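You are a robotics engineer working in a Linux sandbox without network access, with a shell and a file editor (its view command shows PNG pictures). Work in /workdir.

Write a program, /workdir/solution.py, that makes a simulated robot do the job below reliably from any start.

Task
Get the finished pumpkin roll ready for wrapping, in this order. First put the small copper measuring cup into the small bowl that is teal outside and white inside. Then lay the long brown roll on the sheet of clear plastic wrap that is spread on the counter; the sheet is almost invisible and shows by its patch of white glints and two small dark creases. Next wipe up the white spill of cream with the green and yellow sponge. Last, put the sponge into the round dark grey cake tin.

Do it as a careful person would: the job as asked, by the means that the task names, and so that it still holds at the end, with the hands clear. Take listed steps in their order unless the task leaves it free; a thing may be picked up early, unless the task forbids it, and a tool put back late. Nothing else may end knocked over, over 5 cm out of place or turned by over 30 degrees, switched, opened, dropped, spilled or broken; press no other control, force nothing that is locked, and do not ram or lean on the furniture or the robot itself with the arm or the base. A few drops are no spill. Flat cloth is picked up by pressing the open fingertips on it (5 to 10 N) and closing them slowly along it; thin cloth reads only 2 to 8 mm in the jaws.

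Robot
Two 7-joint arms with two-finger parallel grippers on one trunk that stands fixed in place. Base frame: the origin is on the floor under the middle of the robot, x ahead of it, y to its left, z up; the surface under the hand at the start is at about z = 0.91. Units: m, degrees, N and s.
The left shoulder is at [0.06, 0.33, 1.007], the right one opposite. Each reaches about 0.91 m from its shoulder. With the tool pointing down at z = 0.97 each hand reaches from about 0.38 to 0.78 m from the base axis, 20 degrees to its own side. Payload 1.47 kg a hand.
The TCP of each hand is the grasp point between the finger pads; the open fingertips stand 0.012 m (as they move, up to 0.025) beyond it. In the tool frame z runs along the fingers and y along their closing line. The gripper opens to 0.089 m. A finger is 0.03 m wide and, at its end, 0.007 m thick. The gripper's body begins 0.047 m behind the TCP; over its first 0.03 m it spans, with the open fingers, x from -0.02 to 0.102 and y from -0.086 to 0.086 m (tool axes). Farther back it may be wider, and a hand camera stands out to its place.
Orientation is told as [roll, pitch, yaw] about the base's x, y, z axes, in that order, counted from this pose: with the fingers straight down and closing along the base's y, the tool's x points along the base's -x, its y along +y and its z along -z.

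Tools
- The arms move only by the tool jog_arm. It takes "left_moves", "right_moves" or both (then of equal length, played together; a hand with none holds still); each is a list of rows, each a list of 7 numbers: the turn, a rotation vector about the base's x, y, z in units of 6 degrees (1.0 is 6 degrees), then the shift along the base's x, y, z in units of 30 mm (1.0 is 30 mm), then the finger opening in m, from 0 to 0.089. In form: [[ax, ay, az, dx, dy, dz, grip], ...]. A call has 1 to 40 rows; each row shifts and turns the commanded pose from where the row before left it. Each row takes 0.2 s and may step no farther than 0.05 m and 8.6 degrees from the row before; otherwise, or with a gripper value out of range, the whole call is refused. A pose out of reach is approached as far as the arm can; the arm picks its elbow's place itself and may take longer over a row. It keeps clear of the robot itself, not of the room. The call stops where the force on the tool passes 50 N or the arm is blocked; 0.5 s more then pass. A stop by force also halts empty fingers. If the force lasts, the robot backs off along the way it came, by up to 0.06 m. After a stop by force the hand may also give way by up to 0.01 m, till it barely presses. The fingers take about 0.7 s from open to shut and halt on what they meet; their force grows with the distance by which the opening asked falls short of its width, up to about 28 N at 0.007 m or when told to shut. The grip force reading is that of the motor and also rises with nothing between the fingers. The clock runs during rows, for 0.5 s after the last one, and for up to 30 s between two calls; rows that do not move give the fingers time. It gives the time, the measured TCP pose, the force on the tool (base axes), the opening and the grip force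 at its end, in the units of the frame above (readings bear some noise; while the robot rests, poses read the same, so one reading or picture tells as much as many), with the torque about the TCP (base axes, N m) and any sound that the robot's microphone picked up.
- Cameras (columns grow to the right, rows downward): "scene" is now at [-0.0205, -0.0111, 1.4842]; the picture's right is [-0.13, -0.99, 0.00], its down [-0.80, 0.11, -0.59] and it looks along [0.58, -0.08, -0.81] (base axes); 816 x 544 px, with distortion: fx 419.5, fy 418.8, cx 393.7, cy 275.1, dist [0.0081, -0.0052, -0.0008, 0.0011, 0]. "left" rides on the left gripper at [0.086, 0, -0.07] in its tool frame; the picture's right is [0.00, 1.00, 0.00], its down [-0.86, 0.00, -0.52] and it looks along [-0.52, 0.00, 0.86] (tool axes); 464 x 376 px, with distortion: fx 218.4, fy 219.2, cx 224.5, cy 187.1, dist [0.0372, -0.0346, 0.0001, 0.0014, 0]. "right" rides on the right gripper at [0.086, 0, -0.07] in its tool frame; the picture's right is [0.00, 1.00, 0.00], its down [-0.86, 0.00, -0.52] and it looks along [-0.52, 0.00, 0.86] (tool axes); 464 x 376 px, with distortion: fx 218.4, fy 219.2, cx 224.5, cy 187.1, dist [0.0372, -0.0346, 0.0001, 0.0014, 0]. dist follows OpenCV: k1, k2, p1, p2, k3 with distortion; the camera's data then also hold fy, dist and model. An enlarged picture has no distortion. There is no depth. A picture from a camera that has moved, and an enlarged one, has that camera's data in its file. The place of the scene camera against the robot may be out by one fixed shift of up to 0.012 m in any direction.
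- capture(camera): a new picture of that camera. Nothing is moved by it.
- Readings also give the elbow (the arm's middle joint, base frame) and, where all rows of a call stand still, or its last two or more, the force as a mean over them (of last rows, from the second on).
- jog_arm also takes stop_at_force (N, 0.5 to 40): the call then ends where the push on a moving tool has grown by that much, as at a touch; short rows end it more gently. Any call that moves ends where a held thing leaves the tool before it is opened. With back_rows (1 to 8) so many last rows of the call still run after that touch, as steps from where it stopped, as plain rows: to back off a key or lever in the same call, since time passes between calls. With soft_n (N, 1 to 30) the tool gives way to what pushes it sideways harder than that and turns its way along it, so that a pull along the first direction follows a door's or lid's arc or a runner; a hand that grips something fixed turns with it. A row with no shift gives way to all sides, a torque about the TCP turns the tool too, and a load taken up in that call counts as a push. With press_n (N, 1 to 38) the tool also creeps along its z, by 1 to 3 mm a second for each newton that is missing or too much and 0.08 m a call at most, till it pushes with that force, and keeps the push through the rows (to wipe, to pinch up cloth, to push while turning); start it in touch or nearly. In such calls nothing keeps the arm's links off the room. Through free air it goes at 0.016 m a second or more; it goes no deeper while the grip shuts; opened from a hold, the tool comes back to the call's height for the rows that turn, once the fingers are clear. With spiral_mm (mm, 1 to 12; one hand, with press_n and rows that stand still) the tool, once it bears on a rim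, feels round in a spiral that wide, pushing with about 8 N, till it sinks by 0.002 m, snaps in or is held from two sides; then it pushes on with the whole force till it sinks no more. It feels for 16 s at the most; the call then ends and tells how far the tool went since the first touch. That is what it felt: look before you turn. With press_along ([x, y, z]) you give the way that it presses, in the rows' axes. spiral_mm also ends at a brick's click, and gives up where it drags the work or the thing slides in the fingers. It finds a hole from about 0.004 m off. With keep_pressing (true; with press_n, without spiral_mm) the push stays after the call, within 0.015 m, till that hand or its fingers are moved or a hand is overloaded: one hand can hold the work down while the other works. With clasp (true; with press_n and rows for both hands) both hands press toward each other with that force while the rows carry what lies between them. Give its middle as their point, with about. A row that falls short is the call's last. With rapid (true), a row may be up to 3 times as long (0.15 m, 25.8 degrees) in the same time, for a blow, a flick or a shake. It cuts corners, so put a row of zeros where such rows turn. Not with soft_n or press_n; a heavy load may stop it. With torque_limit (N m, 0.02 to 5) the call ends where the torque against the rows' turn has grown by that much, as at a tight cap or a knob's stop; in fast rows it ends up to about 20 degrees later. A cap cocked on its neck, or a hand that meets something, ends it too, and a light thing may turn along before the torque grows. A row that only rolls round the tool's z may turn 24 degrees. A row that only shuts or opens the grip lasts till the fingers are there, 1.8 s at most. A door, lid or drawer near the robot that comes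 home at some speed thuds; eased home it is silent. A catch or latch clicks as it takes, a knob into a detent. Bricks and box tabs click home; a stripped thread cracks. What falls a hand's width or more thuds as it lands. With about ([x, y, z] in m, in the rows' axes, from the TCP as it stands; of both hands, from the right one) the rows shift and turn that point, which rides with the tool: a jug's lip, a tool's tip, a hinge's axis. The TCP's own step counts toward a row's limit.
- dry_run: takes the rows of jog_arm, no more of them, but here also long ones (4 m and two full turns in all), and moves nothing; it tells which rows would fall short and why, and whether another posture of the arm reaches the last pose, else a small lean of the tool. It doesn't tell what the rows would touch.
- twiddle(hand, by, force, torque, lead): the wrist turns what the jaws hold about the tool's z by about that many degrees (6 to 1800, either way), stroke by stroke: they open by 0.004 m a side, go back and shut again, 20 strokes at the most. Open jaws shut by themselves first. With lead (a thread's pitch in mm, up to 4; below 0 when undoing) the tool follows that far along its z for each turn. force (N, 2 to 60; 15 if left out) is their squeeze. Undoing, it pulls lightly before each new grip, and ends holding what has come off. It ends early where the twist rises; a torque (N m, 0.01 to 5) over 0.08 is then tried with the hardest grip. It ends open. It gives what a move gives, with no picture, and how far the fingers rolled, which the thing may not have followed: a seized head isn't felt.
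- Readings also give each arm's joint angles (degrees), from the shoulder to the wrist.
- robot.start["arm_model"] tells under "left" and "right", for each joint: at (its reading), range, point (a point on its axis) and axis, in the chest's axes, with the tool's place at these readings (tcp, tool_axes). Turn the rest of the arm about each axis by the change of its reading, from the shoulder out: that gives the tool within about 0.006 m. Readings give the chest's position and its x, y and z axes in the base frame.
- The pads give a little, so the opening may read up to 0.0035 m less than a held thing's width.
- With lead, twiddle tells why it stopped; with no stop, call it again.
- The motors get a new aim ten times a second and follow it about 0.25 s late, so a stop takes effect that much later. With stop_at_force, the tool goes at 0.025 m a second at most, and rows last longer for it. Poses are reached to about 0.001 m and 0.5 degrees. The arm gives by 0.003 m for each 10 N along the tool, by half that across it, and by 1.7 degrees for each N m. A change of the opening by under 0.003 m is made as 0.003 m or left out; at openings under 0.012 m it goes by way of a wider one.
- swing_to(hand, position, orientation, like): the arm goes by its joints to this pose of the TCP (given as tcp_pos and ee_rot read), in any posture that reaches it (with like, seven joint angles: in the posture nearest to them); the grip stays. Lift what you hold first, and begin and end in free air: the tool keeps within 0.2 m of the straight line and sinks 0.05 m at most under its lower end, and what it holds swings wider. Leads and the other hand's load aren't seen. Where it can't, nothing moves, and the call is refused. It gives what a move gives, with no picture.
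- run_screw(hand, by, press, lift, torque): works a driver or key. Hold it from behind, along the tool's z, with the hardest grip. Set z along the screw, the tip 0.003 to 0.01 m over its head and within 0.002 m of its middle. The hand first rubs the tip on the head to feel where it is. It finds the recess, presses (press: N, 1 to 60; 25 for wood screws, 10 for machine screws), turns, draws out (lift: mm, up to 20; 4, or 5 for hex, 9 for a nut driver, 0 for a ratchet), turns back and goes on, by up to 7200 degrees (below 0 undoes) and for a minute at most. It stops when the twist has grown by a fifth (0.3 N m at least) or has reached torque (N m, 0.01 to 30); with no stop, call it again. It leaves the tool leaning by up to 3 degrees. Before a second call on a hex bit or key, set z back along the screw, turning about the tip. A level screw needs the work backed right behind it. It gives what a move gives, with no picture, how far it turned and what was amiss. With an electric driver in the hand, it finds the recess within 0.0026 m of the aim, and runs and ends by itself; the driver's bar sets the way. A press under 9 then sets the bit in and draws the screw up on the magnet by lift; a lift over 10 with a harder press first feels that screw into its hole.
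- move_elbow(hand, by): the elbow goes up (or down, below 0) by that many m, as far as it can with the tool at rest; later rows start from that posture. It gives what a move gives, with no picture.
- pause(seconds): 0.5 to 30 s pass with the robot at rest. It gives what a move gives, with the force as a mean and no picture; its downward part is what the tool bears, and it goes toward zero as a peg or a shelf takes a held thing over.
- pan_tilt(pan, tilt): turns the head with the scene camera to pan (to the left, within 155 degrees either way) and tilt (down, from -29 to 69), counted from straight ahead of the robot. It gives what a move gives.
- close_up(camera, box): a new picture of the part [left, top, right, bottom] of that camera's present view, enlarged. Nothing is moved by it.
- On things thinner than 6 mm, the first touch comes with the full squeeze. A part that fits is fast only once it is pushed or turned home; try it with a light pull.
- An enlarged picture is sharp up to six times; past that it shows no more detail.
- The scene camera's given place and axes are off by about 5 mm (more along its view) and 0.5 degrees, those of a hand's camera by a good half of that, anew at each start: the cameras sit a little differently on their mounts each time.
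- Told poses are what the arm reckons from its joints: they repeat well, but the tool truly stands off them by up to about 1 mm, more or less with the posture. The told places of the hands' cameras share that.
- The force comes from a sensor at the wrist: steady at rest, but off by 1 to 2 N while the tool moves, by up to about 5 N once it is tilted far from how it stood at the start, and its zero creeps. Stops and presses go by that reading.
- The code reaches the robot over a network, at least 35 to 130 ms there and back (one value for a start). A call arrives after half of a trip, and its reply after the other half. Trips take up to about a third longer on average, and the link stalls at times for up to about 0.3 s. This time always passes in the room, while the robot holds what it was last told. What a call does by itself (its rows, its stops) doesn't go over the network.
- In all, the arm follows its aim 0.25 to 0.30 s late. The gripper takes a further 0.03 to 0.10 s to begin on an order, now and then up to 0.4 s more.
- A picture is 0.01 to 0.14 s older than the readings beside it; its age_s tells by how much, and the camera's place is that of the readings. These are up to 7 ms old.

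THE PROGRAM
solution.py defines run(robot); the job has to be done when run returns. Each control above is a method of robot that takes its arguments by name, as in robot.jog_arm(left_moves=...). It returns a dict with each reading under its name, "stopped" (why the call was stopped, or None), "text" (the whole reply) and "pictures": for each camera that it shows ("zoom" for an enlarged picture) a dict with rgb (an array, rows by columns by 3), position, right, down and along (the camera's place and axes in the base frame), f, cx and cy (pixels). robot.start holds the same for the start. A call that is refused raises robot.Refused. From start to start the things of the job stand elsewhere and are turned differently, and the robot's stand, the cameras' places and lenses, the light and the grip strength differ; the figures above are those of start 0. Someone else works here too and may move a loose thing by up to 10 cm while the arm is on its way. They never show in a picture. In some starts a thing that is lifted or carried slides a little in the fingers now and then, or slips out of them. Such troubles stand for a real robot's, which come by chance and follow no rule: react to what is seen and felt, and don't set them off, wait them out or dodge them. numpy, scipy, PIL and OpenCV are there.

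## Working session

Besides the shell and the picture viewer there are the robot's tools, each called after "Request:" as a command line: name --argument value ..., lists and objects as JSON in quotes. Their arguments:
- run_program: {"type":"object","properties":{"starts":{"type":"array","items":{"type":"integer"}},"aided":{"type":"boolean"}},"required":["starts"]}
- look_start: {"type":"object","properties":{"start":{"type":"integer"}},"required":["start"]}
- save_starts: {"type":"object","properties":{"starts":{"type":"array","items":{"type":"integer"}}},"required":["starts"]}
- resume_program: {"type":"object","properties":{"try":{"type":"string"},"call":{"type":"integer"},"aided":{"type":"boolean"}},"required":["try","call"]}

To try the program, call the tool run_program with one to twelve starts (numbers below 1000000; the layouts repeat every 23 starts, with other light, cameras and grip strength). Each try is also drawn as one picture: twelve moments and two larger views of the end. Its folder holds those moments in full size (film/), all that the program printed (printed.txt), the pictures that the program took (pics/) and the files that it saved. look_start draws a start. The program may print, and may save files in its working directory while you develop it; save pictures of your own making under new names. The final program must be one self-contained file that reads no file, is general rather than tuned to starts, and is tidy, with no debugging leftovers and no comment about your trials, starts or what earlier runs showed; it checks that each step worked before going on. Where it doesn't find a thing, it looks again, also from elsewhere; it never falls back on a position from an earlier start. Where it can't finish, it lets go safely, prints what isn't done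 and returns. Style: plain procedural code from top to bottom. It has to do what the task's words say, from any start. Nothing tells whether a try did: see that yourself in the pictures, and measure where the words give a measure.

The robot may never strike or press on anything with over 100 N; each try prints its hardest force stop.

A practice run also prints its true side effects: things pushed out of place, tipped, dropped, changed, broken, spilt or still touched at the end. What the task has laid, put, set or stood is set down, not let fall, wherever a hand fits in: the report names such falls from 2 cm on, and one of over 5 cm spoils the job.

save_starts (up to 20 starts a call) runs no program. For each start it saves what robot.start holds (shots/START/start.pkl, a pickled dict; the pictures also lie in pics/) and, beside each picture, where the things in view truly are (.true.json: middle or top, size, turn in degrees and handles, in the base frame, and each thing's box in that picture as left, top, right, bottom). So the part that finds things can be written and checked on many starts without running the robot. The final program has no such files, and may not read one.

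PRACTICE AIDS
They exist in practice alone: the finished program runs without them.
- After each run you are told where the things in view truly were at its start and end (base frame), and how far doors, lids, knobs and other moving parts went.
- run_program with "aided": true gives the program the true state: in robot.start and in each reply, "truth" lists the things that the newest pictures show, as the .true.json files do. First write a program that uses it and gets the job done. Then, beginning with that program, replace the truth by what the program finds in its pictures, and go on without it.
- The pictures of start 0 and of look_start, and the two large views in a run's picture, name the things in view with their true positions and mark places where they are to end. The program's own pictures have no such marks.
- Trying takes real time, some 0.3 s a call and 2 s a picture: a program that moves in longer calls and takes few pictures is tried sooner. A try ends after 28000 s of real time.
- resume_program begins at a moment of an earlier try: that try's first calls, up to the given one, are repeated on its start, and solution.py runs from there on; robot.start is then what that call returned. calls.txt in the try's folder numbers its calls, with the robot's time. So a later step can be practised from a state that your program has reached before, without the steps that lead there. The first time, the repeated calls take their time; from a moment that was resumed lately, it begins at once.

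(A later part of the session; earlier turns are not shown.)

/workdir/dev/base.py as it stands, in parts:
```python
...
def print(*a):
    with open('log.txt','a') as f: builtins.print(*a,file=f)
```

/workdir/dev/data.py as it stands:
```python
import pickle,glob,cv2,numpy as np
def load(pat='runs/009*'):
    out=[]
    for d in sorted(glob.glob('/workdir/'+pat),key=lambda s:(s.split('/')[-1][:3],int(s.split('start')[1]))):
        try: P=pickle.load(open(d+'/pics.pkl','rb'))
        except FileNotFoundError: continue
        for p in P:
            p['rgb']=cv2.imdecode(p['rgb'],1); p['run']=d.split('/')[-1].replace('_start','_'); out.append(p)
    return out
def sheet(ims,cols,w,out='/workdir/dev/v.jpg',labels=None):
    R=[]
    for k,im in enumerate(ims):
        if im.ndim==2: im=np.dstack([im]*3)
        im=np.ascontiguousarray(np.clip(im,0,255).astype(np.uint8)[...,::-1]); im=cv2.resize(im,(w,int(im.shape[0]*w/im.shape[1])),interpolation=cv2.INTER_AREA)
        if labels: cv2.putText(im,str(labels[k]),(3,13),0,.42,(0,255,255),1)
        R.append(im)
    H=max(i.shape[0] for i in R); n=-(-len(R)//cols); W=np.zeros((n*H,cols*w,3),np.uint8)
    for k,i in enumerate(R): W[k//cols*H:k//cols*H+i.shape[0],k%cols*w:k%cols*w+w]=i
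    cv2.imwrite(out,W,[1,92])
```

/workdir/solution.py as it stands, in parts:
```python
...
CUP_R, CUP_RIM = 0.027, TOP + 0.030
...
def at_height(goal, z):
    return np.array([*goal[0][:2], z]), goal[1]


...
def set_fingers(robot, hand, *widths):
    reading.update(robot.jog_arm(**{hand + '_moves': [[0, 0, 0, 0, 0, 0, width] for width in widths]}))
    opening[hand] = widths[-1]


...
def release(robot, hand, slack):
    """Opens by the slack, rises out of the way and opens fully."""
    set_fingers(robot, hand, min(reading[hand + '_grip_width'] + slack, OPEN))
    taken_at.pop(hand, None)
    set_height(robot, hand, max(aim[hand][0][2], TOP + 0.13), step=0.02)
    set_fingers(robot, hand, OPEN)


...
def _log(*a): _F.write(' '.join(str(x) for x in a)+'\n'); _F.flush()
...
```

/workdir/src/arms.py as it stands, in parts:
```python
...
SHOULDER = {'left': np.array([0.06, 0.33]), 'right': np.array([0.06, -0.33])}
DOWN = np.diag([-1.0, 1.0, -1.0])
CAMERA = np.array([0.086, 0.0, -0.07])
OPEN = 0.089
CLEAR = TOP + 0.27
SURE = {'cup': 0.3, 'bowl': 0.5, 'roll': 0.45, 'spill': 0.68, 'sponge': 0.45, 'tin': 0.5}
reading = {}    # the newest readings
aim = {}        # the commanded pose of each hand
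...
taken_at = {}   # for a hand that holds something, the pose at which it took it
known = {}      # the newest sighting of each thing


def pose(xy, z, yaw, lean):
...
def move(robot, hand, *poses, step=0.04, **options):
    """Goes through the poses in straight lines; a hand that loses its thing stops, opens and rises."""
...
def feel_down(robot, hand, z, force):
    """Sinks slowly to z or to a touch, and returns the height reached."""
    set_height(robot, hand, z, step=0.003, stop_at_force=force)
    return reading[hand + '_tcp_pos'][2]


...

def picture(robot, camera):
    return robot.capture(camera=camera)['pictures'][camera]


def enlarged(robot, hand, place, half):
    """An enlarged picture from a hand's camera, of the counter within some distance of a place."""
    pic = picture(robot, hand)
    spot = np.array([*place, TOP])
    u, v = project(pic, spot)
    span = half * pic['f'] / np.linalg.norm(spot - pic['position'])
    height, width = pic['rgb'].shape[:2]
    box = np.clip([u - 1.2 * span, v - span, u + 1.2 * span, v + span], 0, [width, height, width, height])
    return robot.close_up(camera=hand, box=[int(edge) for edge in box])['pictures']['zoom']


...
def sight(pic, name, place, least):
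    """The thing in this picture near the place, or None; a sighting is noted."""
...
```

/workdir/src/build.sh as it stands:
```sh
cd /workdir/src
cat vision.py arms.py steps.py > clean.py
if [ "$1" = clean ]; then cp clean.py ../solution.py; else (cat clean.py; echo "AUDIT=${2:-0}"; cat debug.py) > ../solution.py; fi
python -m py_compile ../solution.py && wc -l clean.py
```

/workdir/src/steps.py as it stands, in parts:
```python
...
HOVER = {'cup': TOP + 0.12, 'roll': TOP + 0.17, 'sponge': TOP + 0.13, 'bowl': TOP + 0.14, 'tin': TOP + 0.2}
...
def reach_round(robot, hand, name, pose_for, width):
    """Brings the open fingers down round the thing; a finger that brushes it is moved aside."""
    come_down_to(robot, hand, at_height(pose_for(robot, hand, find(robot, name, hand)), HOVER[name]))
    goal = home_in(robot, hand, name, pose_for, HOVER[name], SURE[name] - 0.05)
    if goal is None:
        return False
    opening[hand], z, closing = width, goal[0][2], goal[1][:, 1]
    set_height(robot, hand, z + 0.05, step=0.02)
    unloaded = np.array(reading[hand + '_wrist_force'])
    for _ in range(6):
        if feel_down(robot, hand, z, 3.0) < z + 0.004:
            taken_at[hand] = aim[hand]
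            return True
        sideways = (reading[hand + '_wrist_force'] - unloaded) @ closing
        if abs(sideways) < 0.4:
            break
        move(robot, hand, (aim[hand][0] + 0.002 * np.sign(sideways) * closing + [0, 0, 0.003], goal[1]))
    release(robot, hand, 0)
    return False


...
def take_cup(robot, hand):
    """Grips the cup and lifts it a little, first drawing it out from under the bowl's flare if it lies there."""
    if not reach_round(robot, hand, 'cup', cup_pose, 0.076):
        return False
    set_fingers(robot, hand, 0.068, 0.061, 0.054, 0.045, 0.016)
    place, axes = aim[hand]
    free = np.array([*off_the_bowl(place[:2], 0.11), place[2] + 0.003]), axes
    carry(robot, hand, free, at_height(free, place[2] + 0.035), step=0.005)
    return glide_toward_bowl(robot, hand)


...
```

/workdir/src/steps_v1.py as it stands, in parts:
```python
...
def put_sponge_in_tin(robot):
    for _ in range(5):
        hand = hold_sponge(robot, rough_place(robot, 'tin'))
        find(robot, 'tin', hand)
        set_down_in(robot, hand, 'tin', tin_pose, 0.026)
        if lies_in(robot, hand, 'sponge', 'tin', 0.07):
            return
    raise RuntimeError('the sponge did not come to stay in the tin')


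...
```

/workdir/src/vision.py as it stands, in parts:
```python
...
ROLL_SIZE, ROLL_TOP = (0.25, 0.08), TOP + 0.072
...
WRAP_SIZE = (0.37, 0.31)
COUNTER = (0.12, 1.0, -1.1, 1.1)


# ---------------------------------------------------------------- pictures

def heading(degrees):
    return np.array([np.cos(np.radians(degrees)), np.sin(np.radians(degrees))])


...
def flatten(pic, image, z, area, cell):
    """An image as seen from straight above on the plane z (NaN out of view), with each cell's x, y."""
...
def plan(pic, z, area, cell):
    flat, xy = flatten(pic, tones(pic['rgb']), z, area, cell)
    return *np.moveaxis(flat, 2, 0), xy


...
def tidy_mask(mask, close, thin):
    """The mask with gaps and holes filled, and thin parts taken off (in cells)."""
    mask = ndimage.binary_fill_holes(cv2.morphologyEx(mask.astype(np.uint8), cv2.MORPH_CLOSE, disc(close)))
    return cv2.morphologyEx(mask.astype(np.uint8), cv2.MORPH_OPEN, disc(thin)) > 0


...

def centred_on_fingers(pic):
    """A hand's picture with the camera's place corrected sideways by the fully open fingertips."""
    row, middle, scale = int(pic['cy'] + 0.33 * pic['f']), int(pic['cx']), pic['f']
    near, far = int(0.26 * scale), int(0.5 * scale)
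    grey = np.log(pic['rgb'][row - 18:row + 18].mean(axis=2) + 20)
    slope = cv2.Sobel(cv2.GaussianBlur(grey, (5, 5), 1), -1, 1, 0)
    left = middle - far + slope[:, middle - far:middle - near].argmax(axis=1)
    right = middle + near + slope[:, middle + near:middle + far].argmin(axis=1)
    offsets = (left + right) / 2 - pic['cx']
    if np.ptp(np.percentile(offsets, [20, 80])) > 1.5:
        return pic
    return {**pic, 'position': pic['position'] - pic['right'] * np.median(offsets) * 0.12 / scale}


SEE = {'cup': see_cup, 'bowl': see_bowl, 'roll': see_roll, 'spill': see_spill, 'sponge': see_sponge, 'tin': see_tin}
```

```bash
cd /workdir/runs && grep -n -A42 "== put_in_cup" 021_start126/log.txt | cut -c1-190; ls 021_start126 021_start126/film
```

```text
23:== put_in_cup
24-8 15.7 look_at/travel r [0.572, -0.395, 1.185] [0, 31, 173] F [0.4, -0.1, -0.3] w 0.0888 0.1  
25-   see bowl {'xy': [0.701, -0.423], 'score': 0.949} 
26-10 17.5 look_at/travel r [0.425, -0.474, 1.2] [0, 16, 158] F [0.6, 0.2, -0.3] w 0.0888 0.0  
27-   see cup {'xy': [0.475, -0.506], 'score': 0.9, 'yaw': 40.0} 
28-14 19.9 reach_round/come_down_to r [0.474, -0.506, 1.031] [0, 15, 178] F [0.3, -0.1, 0.5] w 0.0888 0.1  
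29-   see cup {'xy': [0.478, -0.506], 'score': 0.738, 'yaw': 45.0} 
30-18 21.3 reach_round/home_in r [0.479, -0.506, 1.03] [0, 15, -171] F [0.3, 0.1, 0.1] w 0.0888 0.1  
31-   see cup {'xy': [0.479, -0.511], 'score': 0.741, 'yaw': 45.0} 
32-21 22.4 reach_round/home_in r [0.479, -0.512, 1.03] [0, 15, -172] F [0.0, 0.1, 0.2] w 0.0888 0.0  
33-22 23.4 reach_round/set_height r [0.48, -0.512, 0.994] [0, 15, -172] F [0.1, 0.0, 0.6] w 0.0759 0.1  
34-23 27.5 feel_down/set_height r [0.479, -0.511, 0.944] [0, 15, -172] F [0.0, -0.1, -0.1] w 0.0759 0.2  
35-24 30.3 put_in/take_cup/set_fingers r [0.479, -0.511, 0.944] [0, 15, -172] F [0.2, 0.3, 0.6] w 0.0281 27.2  
36-25 32.5 take_cup/carry r [0.48, -0.512, 0.98] [0, 15, -172] F [-0.1, 0.1, -0.1] w 0.0281 26.8  
37-26 36.8 glide_toward_bowl/carry r [0.565, -0.477, 0.979] [0, 15, -172] F [-0.1, -0.1, -0.2] w 0.0281 26.9  
38-28 39.5 bring/carry r [0.702, -0.422, 1.051] [0, 20, 172] F [-0.2, -0.1, -0.2] w 0.0281 27.3  
39-   see bowl {'xy': [0.706, -0.421], 'score': 0.509} 
40-32 40.6 set_down_in/home_in r [0.706, -0.421, 1.051] [0, 20, 172] F [-0.1, -0.2, -0.2] w 0.0281 27.4  
41-33 42.2 set_down_in/carry r [0.707, -0.421, 1.028] [0, 20, 172] F [0.0, -0.2, -0.4] w 0.0281 26.8  
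42-34 48.4 feel_down/set_height r [0.707, -0.421, 0.952] [0, 20, 172] F [-0.2, 0.0, 0.8] w 0.0281 27.1 STOP stopped in row 28 (right hand): the force on the tool changed by as much as was as
43-35 49.4 set_down_in/release/set_fingers r [0.707, -0.421, 0.952] [0, 20, 172] F [-0.1, 0.1, 0.4] w 0.0373 0.1  
44-36 51.8 release/set_height r [0.707, -0.421, 1.038] [0, 20, 172] F [0.0, -0.2, -0.3] w 0.0373 0.1  
45-37 53.0 set_down_in/release/set_fingers r [0.707, -0.421, 1.039] [0, 20, 172] F [0.1, -0.1, -0.2] w 0.0883 0.0  
46-39 54.9 travel/rise r [0.706, -0.421, 1.18] [0, 20, 172] F [-0.4, -0.2, 0.0] w 0.0883 0.1  
47-40 56.5 look_at/travel r [0.561, -0.4, 1.185] [0, 31, 172] F [0.2, -0.4, 0.2] w 0.0883 0.0  
48-   see bowl {'xy': [0.702, -0.422], 'score': 0.951} 
49-   see cup None 
50-43 57.5 look_at/travel r [0.557, -0.401, 1.184] [0, 31, 172] F [0.2, -0.2, -0.1] w 0.0883 0.1  
51-   see bowl {'xy': [0.701, -0.42], 'score': 0.949} 
52-45 59.3 look_at/travel r [0.419, -0.485, 1.199] [0, 16, 157] F [0.1, 0.1, -0.4] w 0.0883 0.1  
53-   see cup None 
54-47 61.9 survey/park r [0.42, -0.363, 1.328] [0, 10, 180] F [0.0, -0.4, -0.6] w 0.0883 0.1  
55-   see cup {'xy': [0.979, 0.611], 'score': 0.233, 'yaw': -75.395} 
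56-   see cup {'xy': [0.252, -0.163], 'score': 0.076, 'yaw': -167.167} 
57-   see cup {'xy': [0.492, -0.119], 'score': 0.065, 'yaw': 174.383} 
58-51 64.1 reach_round/find/guesses r [0.42, -0.363, 1.329] [0, 10, 180] F [0.0, -0.2, -0.3] w 0.0883 0.0  
59-   see cup {'xy': [0.174, -0.348], 'score': 0.182, 'yaw': -176.255} 
60-53 66.5 reach_round/find/guesses r [0.42, -0.363, 1.329] [0, 10, 180] F [0.1, -0.1, -0.2] w 0.0883 0.1  
61-   see cup {'xy': [0.974, 0.615], 'score': 0.429, 'yaw': -87.569} 
62-55 69.2 look_at/travel l [0.671, 0.521, 1.188] [0, 31, -163] F [-1.0, -0.6, 1.4] w 0.0888 0.1  
63-   see cup {'xy': [0.973, 0.59], 'score': 0.081, 'yaw': 0.0} 
64-57 71.0 reach_round/find/guesses r [0.42, -0.363, 1.329] [0, 10, 180] F [0.0, -0.1, -0.3] w 0.0883 0.1  
65-   see cup {'xy': [0.978, 0.613], 'score': 0.316, 'yaw': -78.149} 
021_start126:
calls.txt
film
film.png
log.txt
pics
pics.pkl
printed.txt
solution.py

021_start126/film:
00_0s.png
01_10s.png
02_21s.png
03_32s.png
04_48s.png
05_62s.png
06_62s.png
07_67s.png
08_77s.png
09_88s.png
10_99s.png
11_107s.png
```

```bash
cd /workdir/runs && for s in 116 123; do echo == $s; grep -E "reach_round|see roll" 021_start$s/log.txt | awk '/see roll/{f=1} f' | cut -c1-200 | sed -n 6,36p; done
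```

```text
== 116
19 23.5 reach_round/set_height r [0.427, -0.484, 0.992] [0, 15, 157] F [-0.2, 0.2, 0.1] w 0.076 0.1  
   see roll {'xy': [0.384, -0.154], 'yaw': 4.764, 'size': [0.248, 0.083], 'area': 0.018, 'score': 0.841} 
50 66.4 reach_round/come_down_to r [0.383, -0.153, 1.081] [0, 10, -175] F [-0.2, 0.0, 0.1] w 0.0888 0.1  
   see roll {'xy': [0.384, -0.157], 'yaw': 5.194, 'size': [0.246, 0.079], 'area': 0.017, 'score': 0.842} 
54 67.5 reach_round/home_in r [0.384, -0.157, 1.081] [0, 10, -175] F [-0.3, 0.1, 0.0] w 0.0888 0.1  
55 69.1 reach_round/set_height r [0.384, -0.157, 0.994] [0, 10, -174] F [-0.2, 0.0, -0.1] w 0.0888 0.0  
57 73.5 take_roll/reach_round r [0.383, -0.159, 0.96] [0, 10, -175] F [0.0, 0.0, 0.5] w 0.0888 0.2  
59 76.1 reach_round/release/set_fingers r [0.384, -0.159, 0.949] [0, 10, -175] F [-0.4, 0.0, 0.0] w 0.0888 0.1  
61 78.6 reach_round/release/set_fingers r [0.384, -0.159, 1.04] [0, 10, -175] F [-0.2, 0.0, -0.2] w 0.0888 0.0  
   see roll {'xy': [0.386, -0.154], 'yaw': 4.205, 'size': [0.251, 0.085], 'area': 0.018, 'score': 0.821} 
68 83.7 reach_round/come_down_to r [0.385, -0.153, 1.081] [0, 10, -176] F [0.0, 0.0, -0.3] w 0.0888 0.0  
   see roll {'xy': [0.383, -0.158], 'yaw': 5.102, 'size': [0.246, 0.079], 'area': 0.017, 'score': 0.844} 
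72 84.7 reach_round/home_in r [0.383, -0.157, 1.081] [0, 10, -175] F [-0.5, 0.0, -0.1] w 0.0888 0.0  
73 86.3 reach_round/set_height r [0.383, -0.157, 0.995] [0, 10, -175] F [0.1, 0.2, 0.5] w 0.0888 0.0  
75 90.8 take_roll/reach_round r [0.383, -0.159, 0.96] [0, 10, -175] F [0.1, 0.2, 0.6] w 0.0888 0.2  
77 93.4 reach_round/release/set_fingers r [0.384, -0.159, 0.95] [0, 10, -175] F [-0.5, 0.1, 0.0] w 0.0888 0.0  
79 95.8 reach_round/release/set_fingers r [0.383, -0.159, 1.041] [0, 10, -175] F [-0.2, 0.3, 0.0] w 0.0888 0.0  
   see roll {'xy': [0.385, -0.154], 'yaw': 4.205, 'size': [0.251, 0.084], 'area': 0.018, 'score': 0.827} 
86 101.0 reach_round/come_down_to r [0.384, -0.153, 1.08] [0, 10, -176] F [0.3, -0.1, -0.1] w 0.0888 0.2  
   see roll {'xy': [0.383, -0.158], 'yaw': 5.013, 'size': [0.247, 0.079], 'area': 0.017, 'score': 0.84} 
90 102.0 reach_round/home_in r [0.383, -0.157, 1.081] [0, 10, -175] F [0.0, 0.2, 0.0] w 0.0888 0.1  
91 103.6 reach_round/set_height r [0.383, -0.157, 0.994] [0, 10, -175] F [-0.5, 0.0, -0.1] w 0.0888 0.1  
93 108.2 take_roll/reach_round r [0.383, -0.16, 0.957] [0, 10, -175] F [-0.1, 0.0, 0.7] w 0.0888 0.1  
   see roll {'xy': [0.436, -0.399], 'yaw': 4.485, 'size': [0.239, 0.081], 'area': 0.016, 'score': 0.817} 
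123 143.8 reach_round/come_down_to l [0.284, 0.094, 1.04] [0, 4, 172] F [-0.4, -0.1, -0.1] w 0.0888 0.2  
127 144.8 reach_round/home_in l [0.282, 0.092, 1.04] [0, 4, 172] F [0.0, -0.1, -0.4] w 0.0888 0.1  
128 146.0 reach_round/set_height l [0.283, 0.092, 0.994] [0, 4, 172] F [0.3, 0.0, -0.1] w 0.078 0.1  
== 123
19 23.4 reach_round/set_height r [0.338, -0.311, 0.994] [0, 15, 180] F [-0.4, -0.3, 0.9] w 0.076 0.2  
   see roll {'xy': [0.379, -0.104], 'yaw': 3.715, 'size': [0.249, 0.087], 'area': 0.018, 'score': 0.784} 
50 66.8 reach_round/come_down_to r [0.379, -0.105, 1.08] [0, 10, -176] F [-0.4, -0.2, 0.4] w 0.0888 0.1  
   see roll {'xy': [0.378, -0.107], 'yaw': 4.236, 'size': [0.248, 0.081], 'area': 0.017, 'score': 0.841} 
54 68.2 reach_round/home_in r [0.378, -0.108, 1.08] [0, 10, -176] F [-0.3, -0.1, 0.4] w 0.0888 0.0  
55 69.8 reach_round/set_height r [0.378, -0.107, 0.994] [0, 10, -176] F [0.0, -0.1, 0.7] w 0.0888 0.0  
57 74.3 take_roll/reach_round r [0.378, -0.11, 0.961] [0, 10, -176] F [-0.3, -0.1, 1.2] w 0.0888 0.1  
59 76.9 reach_round/release/set_fingers r [0.378, -0.11, 0.952] [0, 10, -176] F [-0.2, -0.2, 0.4] w 0.0888 0.1  
61 79.4 reach_round/release/set_fingers r [0.378, -0.11, 1.04] [0, 10, -176] F [-0.4, -0.1, 0.3] w 0.0888 0.0  
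   see roll {'xy': [0.378, -0.104], 'yaw': 5.389, 'size': [0.248, 0.085], 'area': 0.018, 'score': 0.819} 
68 85.2 reach_round/come_down_to r [0.377, -0.103, 1.08] [0, 10, -175] F [-0.4, 0.0, 0.6] w 0.0888 0.1  
   see roll {'xy': [0.378, -0.108], 'yaw': 5.102, 'size': [0.248, 0.079], 'area': 0.017, 'score': 0.854} 
72 86.5 reach_round/home_in r [0.378, -0.107, 1.08] [0, 10, -175] F [-0.3, 0.2, 0.3] w 0.0888 0.1  
73 88.1 reach_round/set_height r [0.378, -0.107, 0.994] [0, 10, -175] F [-0.3, -0.1, 0.5] w 0.0888 0.1  
75 92.7 take_roll/reach_round r [0.378, -0.109, 0.961] [0, 10, -175] F [-0.1, 0.0, 0.5] w 0.0888 0.1  
77 95.1 take_roll/reach_round r [0.378, -0.111, 0.956] [0, 10, -175] F [-0.3, 0.3, 0.1] w 0.0888 0.2  
   see roll {'xy': [0.414, -0.336], 'yaw': 5.553, 'size': [0.24, 0.08], 'area': 0.017, 'score': 0.823} 
107 133.0 reach_round/come_down_to l [0.256, 0.156, 1.041] [0, 4, 93] F [0.1, -0.1, 0.2] w 0.0888 0.0  
111 135.1 reach_round/home_in l [0.257, 0.155, 1.039] [0, 4, 94] F [0.0, -0.3, 0.0] w 0.0888 0.1  
112 136.4 reach_round/set_height l [0.256, 0.155, 0.994] [0, 4, 94] F [-0.2, -0.1, 0.2] w 0.078 0.1  
```

```bash
cd /workdir/runs && grep -E "^(55|56|57|58|59|73|74|75|76|77|91|92|93|94|95|96) " 021_start116/log.txt | cut -c1-220; echo; grep -E "^(55|56|57|58|59|73|74|75|76|77|78|79) " 021_start123/log.txt | cut -c1-220; echo; for d in 021* 018* ; do echo -n "$d: "; grep -E "feel_down" $d/log.txt | awk '/0.9[3-7][0-9]\] \[-?[0-9], (10|18|3),/' | grep -o "0.9[0-9]*\] \[[^]]*\] F \[[^]]*\] w 0.088[0-9]" | tr '\n' ';' | cut -c1-230; echo; done
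```

```text
55 69.1 reach_round/set_height r [0.384, -0.157, 0.994] [0, 10, -174] F [-0.2, 0.0, -0.1] w 0.0888 0.0  
56 72.7 feel_down/set_height r [0.384, -0.158, 0.958] [0, 10, -174] F [-0.1, -0.9, 1.9] w 0.0888 0.1 STOP stopped in row 15 (right hand): the force on the tool changed by as much as was asked; the 
57 73.5 take_roll/reach_round r [0.383, -0.159, 0.96] [0, 10, -175] F [0.0, 0.0, 0.5] w 0.0888 0.2  
58 75.3 feel_down/set_height r [0.384, -0.16, 0.949] [0, 10, -175] F [-0.3, -0.1, -0.3] w 0.0888 0.2 STOP stopped in row 6 (right hand): the force on the tool changed by as much as was asked; the  
59 76.1 reach_round/release/set_fingers r [0.384, -0.159, 0.949] [0, 10, -175] F [-0.4, 0.0, 0.0] w 0.0888 0.1  
73 86.3 reach_round/set_height r [0.383, -0.157, 0.995] [0, 10, -175] F [0.1, 0.2, 0.5] w 0.0888 0.0  
74 90.0 feel_down/set_height r [0.383, -0.157, 0.957] [0, 10, -175] F [0.0, -0.7, 1.8] w 0.0888 0.5 STOP stopped in row 15 (right hand): the force on the tool changed by as much as was asked; the 
75 90.8 take_roll/reach_round r [0.383, -0.159, 0.96] [0, 10, -175] F [0.1, 0.2, 0.6] w 0.0888 0.2  
76 92.6 feel_down/set_height r [0.383, -0.159, 0.95] [0, 10, -175] F [-0.2, -0.2, 0.0] w 0.0888 0.1 STOP stopped in row 6 (right hand): the force on the tool changed by as much as was asked; the  
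77 93.4 reach_round/release/set_fingers r [0.384, -0.159, 0.95] [0, 10, -175] F [-0.5, 0.1, 0.0] w 0.0888 0.0  
91 103.6 reach_round/set_height r [0.383, -0.157, 0.994] [0, 10, -175] F [-0.5, 0.0, -0.1] w 0.0888 0.1  
92 107.4 feel_down/set_height r [0.384, -0.158, 0.955] [0, 10, -175] F [-0.2, -1.0, 1.9] w 0.0888 0.4 STOP stopped in row 16 (right hand): the force on the tool changed by as much as was asked; the 
93 108.2 take_roll/reach_round r [0.383, -0.16, 0.957] [0, 10, -175] F [-0.1, 0.0, 0.7] w 0.0888 0.1  
94 109.8 feel_down/set_height r [0.383, -0.159, 0.944] [0, 10, -175] F [-0.2, -0.2, 2.0] w 0.0888 0.1  
95 112.6 lay_roll_on_wrap/take_roll/set_fingers r [0.384, -0.16, 0.946] [0, 10, -175] F [-1.0, -1.2, 4.6] w 0.0652 7.2  
96 114.3 take_roll/set_height r [0.383, -0.159, 0.954] [0, 10, -175] F [-0.7, -0.3, -3.8] w 0.0652 3.3  

55 69.8 reach_round/set_height r [0.378, -0.107, 0.994] [0, 10, -176] F [0.0, -0.1, 0.7] w 0.0888 0.0  
56 73.4 feel_down/set_height r [0.378, -0.109, 0.958] [0, 10, -176] F [-0.3, -0.9, 2.1] w 0.0888 0.3 STOP stopped in row 15 (right hand): the force on the tool changed by as much as was asked; the 
57 74.3 take_roll/reach_round r [0.378, -0.11, 0.961] [0, 10, -176] F [-0.3, -0.1, 1.2] w 0.0888 0.1  
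58 76.0 feel_down/set_height r [0.378, -0.11, 0.952] [0, 10, -176] F [-0.2, -0.4, 0.7] w 0.0888 0.2 STOP stopped in row 5 (right hand): the force on the tool changed by as much as was asked; the  
59 76.9 reach_round/release/set_fingers r [0.378, -0.11, 0.952] [0, 10, -176] F [-0.2, -0.2, 0.4] w 0.0888 0.1  
73 88.1 reach_round/set_height r [0.378, -0.107, 0.994] [0, 10, -175] F [-0.3, -0.1, 0.5] w 0.0888 0.1  
74 91.8 feel_down/set_height r [0.378, -0.108, 0.958] [0, 10, -175] F [-0.5, -1.2, 2.1] w 0.0888 0.2 STOP stopped in row 15 (right hand): the force on the tool changed by as much as was asked; the 
75 92.7 take_roll/reach_round r [0.378, -0.109, 0.961] [0, 10, -175] F [-0.1, 0.0, 0.5] w 0.0888 0.1  
76 94.2 feel_down/set_height r [0.378, -0.11, 0.954] [0, 10, -175] F [-0.4, -0.9, 2.3] w 0.0888 0.0 STOP stopped in row 5 (right hand): the force on the tool changed by as much as was asked; the  
77 95.1 take_roll/reach_round r [0.378, -0.111, 0.956] [0, 10, -175] F [-0.3, 0.3, 0.1] w 0.0888 0.2  
78 96.8 feel_down/set_height r [0.379, -0.111, 0.944] [0, 10, -175] F [-0.1, 0.1, 2.0] w 0.0888 0.0  
79 99.6 lay_roll_on_wrap/take_roll/set_fingers r [0.379, -0.111, 0.946] [0, 10, -175] F [-1.2, -0.6, 4.1] w 0.0664 5.6  

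021_start115: 0.945] [0, 10, -175] F [0.2, -0.3, 1.3] w 0.0887;

021_start116: 0.958] [0, 10, -174] F [-0.1, -0.9, 1.9] w 0.0888;0.949] [0, 10, -175] F [-0.3, -0.1, -0.3] w 0.0888;0.957] [0, 10, -175] F [0.0, -0.7, 1.8] w 0.0888;0.955] [0, 10, -175] F [-0.2, -1.0, 1.9] w 0.0888;0.944] [0, 10, -175] F [-0.2, 

021_start117: 0.957] [0, 10, -174] F [0.3, -0.7, 1.7] w 0.0887;0.944] [0, 10, -175] F [-0.2, -0.4, 1.2] w 0.0887;

021_start118: 0.946] [0, 10, -174] F [-0.2, -0.3, 1.3] w 0.0889;

021_start119: 0.944] [0, 10, -175] F [0.6, -0.6, 2.0] w 0.0883;

021_start120: 0.956] [0, 10, -174] F [0.3, -0.9, 1.9] w 0.0888;0.944] [0, 10, -174] F [-0.1, -0.3, 2.0] w 0.0888;

021_start121: 0.944] [0, 10, -174] F [0.5, 0.6, 1.5] w 0.0887;

021_start122: 0.945] [0, 10, -175] F [0.1, -0.2, 1.4] w 0.0888;

021_start123: 0.958] [0, 10, -176] F [-0.3, -0.9, 2.1] w 0.0888;0.952] [0, 10, -176] F [-0.2, -0.4, 0.7] w 0.0888;0.958] [0, 10, -175] F [-0.5, -1.2, 2.1] w 0.0888;0.954] [0, 10, -175] F [-0.4, -0.9, 2.3] w 0.0888;0.944] [0, 10, -175] F [-0.1, 

021_start124: 0.956] [0, 10, -174] F [-0.1, -0.9, 1.6] w 0.0888;0.944] [0, 10, -175] F [-0.2, -0.7, 2.3] w 0.0888;

021_start125: 0.956] [0, 10, -174] F [-0.2, -0.9, 1.9] w 0.0887;0.944] [0, 10, -175] F [0.0, -0.4, 1.4] w 0.0887;

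021_start126: 
018_start10: 0.957] [0, 10, -175] F [-0.2, -0.5, 2.2] w 0.0888;0.951] [0, 10, -175] F [-0.3, -0.5, 2.6] w 0.0888;0.944] [0, 10, -175] F [-0.1, 0.4, 1.8] w 0.0888;

018_start1003: 0.945] [0, 10, -175] F [0.1, -0.1, 1.4] w 0.0888;

018_start101: 
018_start102: 0.946] [0, 10, -175] F [0.1, 0.1, 1.6] w 0.0888;

018_start103: 0.952] [0, 10, -175] F [-0.2, -1.0, 1.8] w 0.0887;0.944] [0, 10, -175] F [-0.2, -0.2, 2.1] w 0.0883;

018_start70123: 0.956] [0, 10, -175] F [0.0, -1.1, 2.1] w 0.0888;0.944] [0, 10, -175] F [0.1, -0.7, 2.4] w 0.0888;
```

```bash
cd /workdir/runs && ls | cut -c1-3 | uniq -c | tr '\n' ' '; echo; for d in 020* 019* 016* 015*; do grep -B1 -A1 -E "see roll.*err" $d/log.txt | awk '/come_down_to/{f=1;next} f&&/see roll/{print $NF, $(NF-1), $(NF-2); f=0}' | head -1; done | tr '\n' ';' | cut -c1-1500
```

```text
      1 003       1 004       1 005       4 006       4 007      10 009       2 010       1 011       1 012       1 013       6 014      12 015      12 016       6 017       6 018       1 019      12 020      12 021 
2.4] [5. err;2.6] [-6. err;4.8] [-0.1 err;4.8] [0.4 err;] 2. [-0.1;4.3] [0.7 err;3.3] [-0.2 err;4.5] [-1.5 err;1.7] [-1.6 err;1.8] [0.3 err;3.2] [-1.8 err;2.4] [-2.4 err;3.2] [0.5 err;1.1] [-0.6 err;3.8] [-0.9 err;3.4] [4.3 err;2.7] [-5.7 err;2.2] [0.2 err;2.5] [2.2 err;1.9] [-2.4 err;] 3. [-0.8;2.3] [-1.3 err;3.2] [-0.1 err;5.2] [-0.8 err;] 3. [0.5;3.1] [-3.2 err;1.8] [-0.6 err;] 4. [0.6;1.8] [0.1 err;2.3] [0.7 err;1.9] [-8.7 err;2.6] [0.8 err;3.6] [-2.9 err;4.2] [-0.4 err;4.7] [-0.7 err;
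```

```bash
cd /workdir/dev && cat ev.py | head -20; cat > t28.py <<'E'
import sys; sys.path.insert(0,'/workdir/src')
from data import *
from vision import *
P=[p for pat in ('runs/020*','runs/016*') for p in load(pat) if p['tag']=='home_in' and any(w[0]=='roll' for w in p.get('want',[]))]
ims=[];seen=set()
for p in P:
    if p['run'] in seen: continue
    seen.add(p['run'])
    t=[t for k,t in p['all'].items() if 'roll' in k][0]; c=np.array(t['centre'][:2])
    area=(c[0]-.15,c[0]+.15,c[1]-.08,c[1]+.08)
    flat,xy=flatten(p,p['rgb'].astype(np.float32),ROLL_TOP,area,.001)
    red, blue, light, _ = plan(p, ROLL_TOP, area, 0.001)
    crust = (red - 0.5 * blue > 0.22) & (red > 0.06) & (blue < -0.12) & (light + 0.8 * red > -0.45)
    im=np.nan_to_num(flat).astype(np.uint8).copy()
    m=tidy_mask(crust,8,20); e=m&~ndimage.binary_erosion(m); im[e]=(0,0,255)
    for s in(-.04,0,.04):
        a=c+s*heading(t['yaw']+90); 
        q=[((a+k*heading(t['yaw']))-[area[0],area[2]])[::-1]*1000 for k in(-.12,.12)]
        cv2.line(im,tuple(map(int,q[0])),tuple(map(int,q[1])),(0,255,0),1)
    ims.append(im[::-1,::-1])
    if len(ims)==6: print(t); break
sheet(ims,6,260)
E
python t28.py
```

```text
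import sys,pickle,json,time; sys.path.insert(0,'/workdir/src')
from data import *
import vision as V
def allpics(shots=True,pat='runs/009*'):
    P=load(pat)
    for run in set(p['run'] for p in P):
        T={}
        for p in P:
            if p['run']==run: T.update({t['name']:t for t in p['truth']})
        for p in P:
            if p['run']==run: p['all']=T
    if shots:
      for s in range(40):
        d=pickle.load(open(f'/workdir/shots/{s}/start.pkl','rb')); T={}
        for ss in (s%23,s%23+23):
          if ss<40:
            for c in ['scene','left','right']:
                for t in json.load(open(f'/workdir/shots/{ss}/pics/000_{c}.true.json'))['things']: T.setdefault(t['name'],t)
        for c in ['scene','left','right']:
            p=dict(d['pictures'][c]); p.update(run='s%d'%s,cam=c,tag='start',all=T,truth=json.load(open(f'/workdir/shots/{s}/pics/000_{c}.true.json'))['things']); P.append(p)Traceback (most recent call last):
  File "/workdir/dev/t28.py", line 17, in <module>
    a=c+s*heading(t['yaw']+90);
                  ~^^^^^^^
KeyError: 'yaw'
```

View /workdir/dev/v.jpg

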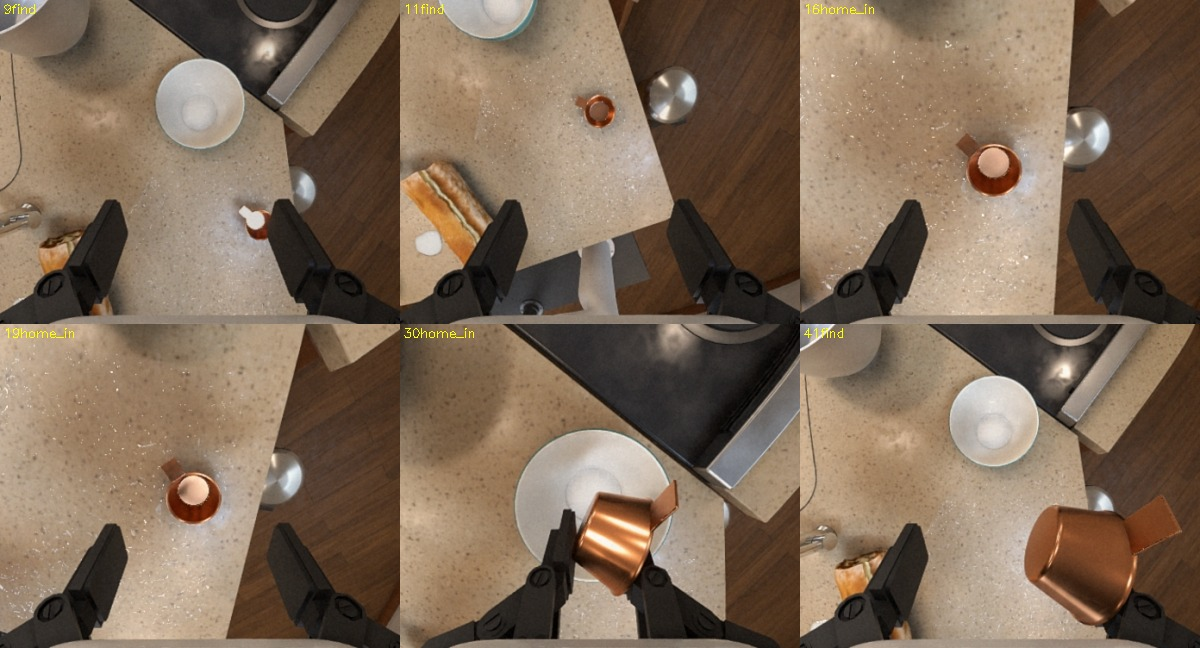

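```bash
cd /workdir/dev && python - <<'E'
import sys; sys.path.insert(0,'/workdir/src')
from data import *
P=load('runs/016_start1')or load('runs/016*')[:60]
for p in P:
    t=[t for k,t in p['all'].items() if 'roll' in k]
    if t: print(t); break
E
```

```text
[{'name': 'pumpkin roll', 'centre': [0.38, -0.161, 0.946], 'corners': [[0.507, -0.19, 0.947], [0.497, -0.111, 0.933], [0.253, -0.131, 0.953], [0.261, -0.213, 0.945]], 'top_z': 0.991}]
```

```bash
cd /workdir/dev && sed -i "s/t\['yaw'\]/yaw/g; s/c=np.array(t\['centre'\]\[:2\])/c=np.array(t['centre'][:2]); C=np.array(t['corners'])[:,:2]; yaw=bearing(C[0]+C[1]-C[2]-C[3])/; s/print(t); //" t28.py && python t28.py
```

```text
(no output)
```

View /workdir/dev/v.jpg

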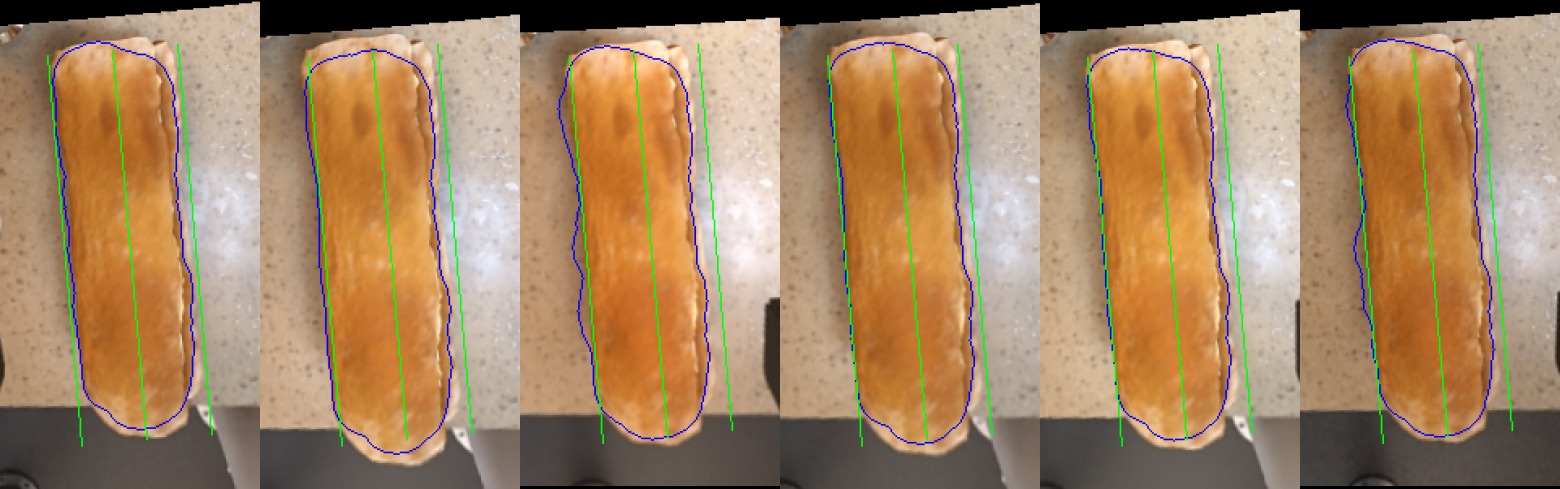

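```bash
cd /workdir/src && python - <<'E'
import re
v=open('vision.py').read()
a=v.index('def centred_on_fingers'); b=v.index("SEE = {")
v=v[:a]+'''def finger_symmetry(pic):
    """For each of the MIRROR_LINES, how well the edges of the open fingertips mirror each other about it."""
    row = int(pic['cy'] + 0.33 * pic['f'])
    grey = np.log(pic['rgb'][row - 18:row + 18].mean(axis=2) + 20)
    slope = cv2.Sobel(cv2.GaussianBlur(grey, (5, 5), 1), -1, 1, 0)
    lines = int(pic['cx']) + MIRROR_LINES[:, None]
    reach = np.arange(int(0.29 * pic['f']), int(0.48 * pic['f']))
    edges = np.minimum(slope[:, np.floor(lines).astype(int) - reach], -slope[:, np.ceil(lines).astype(int) + reach])
    return np.clip(edges.max(axis=2), 0, 2).mean(axis=0)


'''+v[b:]
v=v.replace("COUNTER = (0.12, 1.0, -1.1, 1.1)\n","COUNTER = (0.12, 1.0, -1.1, 1.1)\n\nMIRROR_LINES = np.arange(-15, 15.1, 0.5)    # columns, counted from the middle of a hand's picture\n")
open('vision.py','w').write(v)
s=open('arms.py').read()
s=s.replace('''def picture(robot, camera):
    return robot.capture(camera=camera)['pictures'][camera]
''','''def picture(robot, camera):
    """A new picture; the place of a hand's camera is corrected sideways by where it sees the open fingertips."""
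    pic = robot.capture(camera=camera)['pictures'][camera]
    if camera in SHOULDER and reading[camera + '_grip_width'] > OPEN - 0.002:
        symmetry[camera] = symmetry.get(camera, 0) + finger_symmetry(pic)
    if camera not in symmetry:
        return pic
    offset = int(pic['cx']) + MIRROR_LINES[np.argmax(symmetry[camera])] - pic['cx']
    return {**pic, 'position': pic['position'] - pic['right'] * offset * FINGER_DEPTH / pic['f']}
''')
s=s.replace('''        pic = picture(robot, hand)
        thing = sight(pic if hand in taken_at else centred_on_fingers(pic), name, goal[0][:2], least)
''','''        thing = sight(picture(robot, hand), name, goal[0][:2], least)
''')
s=s.replace("CAMERA = np.array([0.086, 0.0, -0.07])\n","CAMERA = np.array([0.086, 0.0, -0.07])\nFINGER_DEPTH = 0.12\n")
s=s.replace("known = {}      # the newest sighting of each thing\n","known = {}      # the newest sighting of each thing\nsymmetry = {}   # for each hand's camera, the finger symmetry summed over its pictures\n")
open('arms.py','w').write(s)
t=open('steps.py').read()
t=t.replace('''    for _ in range(6):
        if feel_down(robot, hand, z, 3.0) < z + 0.004:
            taken_at[hand] = aim[hand]
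            return True
        sideways = (reading[hand + '_wrist_force'] - unloaded) @ closing
        if abs(sideways) < 0.4:
            break
        move(robot, hand, (aim[hand][0] + 0.002 * np.sign(sideways) * closing + [0, 0, 0.003], goal[1]))
''','''    for _ in range(5):
        if feel_down(robot, hand, z, 3.0) < z + 0.004:
            taken_at[hand] = aim[hand]
            return True
        aside = np.clip(0.003 * (reading[hand + '_wrist_force'] - unloaded) @ closing, -0.002, 0.002)
        move(robot, hand, (aim[hand][0] + aside * closing + [0, 0, 0.003], goal[1]))
''')
open('steps.py','w').write(t)
E
cd ../dev && cat > t29.py <<'E'
import sys; sys.path.insert(0,'/workdir/src')
from data import *
from vision import *
import re
K=dict(cup='cup',roll='roll',sponge='sponge',bowl='cereal',tin='tin')
E={}
for d in sorted(glob.glob('/workdir/runs/020*')+glob.glob('/workdir/runs/01[56]*')):
    P=load('runs/'+d.split('/')[-1]); L=open(d+'/log.txt').read().split('\n')
    W={'left':{0:.089},'right':{0:.089}}
    for l in L:
        m=re.match(r'(\d+) [\d.]+ \S+ ([lr]) .* w ([\d.]+)',l)
        if m: W['left' if m[2]=='l' else 'right'][int(m[1])]=float(m[3])
    S={}
    for p in P:
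        cam=p['cam']
        if cam=='scene' or p['zoom']: continue
        if W[cam][max(k for k in W[cam] if k<p['n'])]>.087: S[cam]=S.get(cam,0)+finger_symmetry(p)
        if p['tag']!='home_in' or not p['truth']: continue
        off=int(p['cx'])+MIRROR_LINES[np.argmax(S[cam])]-p['cx']
        q={**p,'position':p['position']-p['right']*off*.12/p['f']}
        for name,area in p.get('want',[]):
            t=[t for t in p['truth'] if K[name] in t['name']]
            if not t or t[0].get('tilt',0)>10: continue
            c=np.array(t[0]['centre'][:2])-(.009*heading(t[0]['yaw']) if name=='cup' else 0)
            r=[SEE[name](x,area) for x in(p,q)]
            if r[1] is None or r[0] is None: continue
            rt=p['right'][:2]/np.linalg.norm(p['right'][:2])
            E.setdefault(name,[]).append([(x['xy']-c)@rt*1e3 for x in r]+[(r[1]['xy']-c)@[rt[1],-rt[0]]*1e3])
for n,e in E.items():
    e=np.array(e); print(n,len(e),'mean',e.mean(0).round(1),'sd',e.std(0).round(1),'p95',np.percentile(abs(e),95,axis=0).round(1),'max',abs(e).max(0).round(1))
E
python t29.py
```

```text
cup 45 mean [-0.3 -0.2 -2. ] sd [2.6 1.3 2. ] p95 [4.7 2.2 5.6] max [6.1 2.8 6.6]
bowl 37 mean [-0.5 -0.5 -1.9] sd [2.2 1.5 2.9] p95 [4.  3.  5.9] max [ 5.8  3.1 12.4]
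roll 48 mean [-3.4 -3.3  0.3] sd [2.4 1.1 2.5] p95 [7.5 5.2 5.7] max [8.6 6.  8.5]
sponge 47 mean [-0.6 -0.5 -1.2] sd [2.  0.8 2.3] p95 [3.6 1.9 5.1] max [4.3 2.1 5.8]
tin 37 mean [-0.3 -0.5 -1.1] sd [2.6 1.7 3.6] p95 [4.7 3.3 6.1] max [ 5.   4.5 12.1]
```

```bash
cd /workdir/runs && grep -H "take_cup/set_fingers" */log.txt | awk '{for(i=1;i<=NF;i++) if($i=="w") w=$(i+1); split($1,a,"/"); if (w<0.050) print a[1], w; else n++} END{print n, "normal"}' | tr '\n' ';'; echo; grep -H "glide_toward_bowl\|bring/carry" 02*/log.txt 01[6-9]*/log.txt| grep -v " w 0.04[678]" | awk '{for(i=1;i<=NF;i++) if($i=="w") w=$(i+1); split($1,a,"/"); if (w<0.050) print a[1], w}' | uniq | tr '\n' ';'; cat ../src/exp_fault.py
```

```text
018_start101 0.0493;018_start101 0.0493;018_start101 0.0487;020_start114 0.0491;021_start126 0.0281;39 normal;
021_start118 0.0455;021_start119 0.0493;021_start126 0.0281;
# ======== dev fault injection: open the fingers in mid-carry and report it as a loss
import random as _rd
_orig_getattr=_R.__getattr__
_FS={'rnd':None,'done':{}}
def _ga(s,n):
    g=_orig_getattr(s,n)
    if n!='jog_arm': return g
    def h(**k):
        if _FS['rnd'] is None: _FS['rnd']=_rd.Random(int(s.start['right_tcp_pos'][0]*1e5)+SEED)
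        rnd=_FS['rnd']; key=[x for x in k if x.endswith('_moves')][0]; hand=key[:-6]; rows=[list(r) for r in k[key]]
        c=_ctx[0]
        if hand in taken_at and len(k)==1 and len(rows)>=4 and any(abs(v)>1e-3 for v in rows[0][3:6]) and not _FS['done'].get(c) and rnd.random()<PROB[c]:
            _FS['done'][c]=1; i=rnd.randrange(1,len(rows)); rows=rows[:i+2]; w=min(OPEN,reading[hand+'_grip_width']+{'put_in_cup':.006,'lay_roll_on_wrap':.03}.get(c,.018))
            for r in rows[i:]: r[6]=w
            _log('   INJECT',c,i); o=dict(g(**{key:rows})); o['stopped']='the held thing left the tool'; return o
        return g(**k)
    return h
_R.__getattr__=_ga
SEED=0; PROB={'put_in_cup':.6,'lay_roll_on_wrap':.35,'wipe_spill':.2,'put_in_sponge':.35}
```

```bash
cd /workdir/src && python - <<'E'
t=open('steps.py').read()
t=t.replace('''    set_fingers(robot, hand, 0.068, 0.061, 0.054, 0.045, 0.016)
    place, axes = aim[hand]
''','''    set_fingers(robot, hand, 0.068, 0.061, 0.054, 0.045, 0.016)
    if reading[hand + '_grip_width'] < 1.5 * CUP_R:    # missed, or held endwise with a finger inside
        release(robot, hand, OPEN)
        return False
    place, axes = aim[hand]
''')
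open('steps.py','w').write(t)
E
cat > exp_aim.py <<'E'
# ======== dev: a wrong aim at the first cup grasp
_hi=home_in; _first=[1]
def home_in(robot,hand,name,*a):
    g=_hi(robot,hand,name,*a)
    if g is not None and name=='cup' and _first:
        _first.pop(); k=int(robot.start['right_tcp_pos'][0]*1e4); d=(.007,-.007,.009,-.009)[k%4]
        _log('   INJECT aim',d); g=(g[0]+d*g[1][:,1],g[1]); move(robot,hand,at_height(g,HOVER['cup']))
    return g
def lay_roll_on_wrap(*a): raise RuntimeError('enough')
E
sh build.sh dev && cat exp_aim.py >> ../solution.py
```

```text
867 clean.py
```

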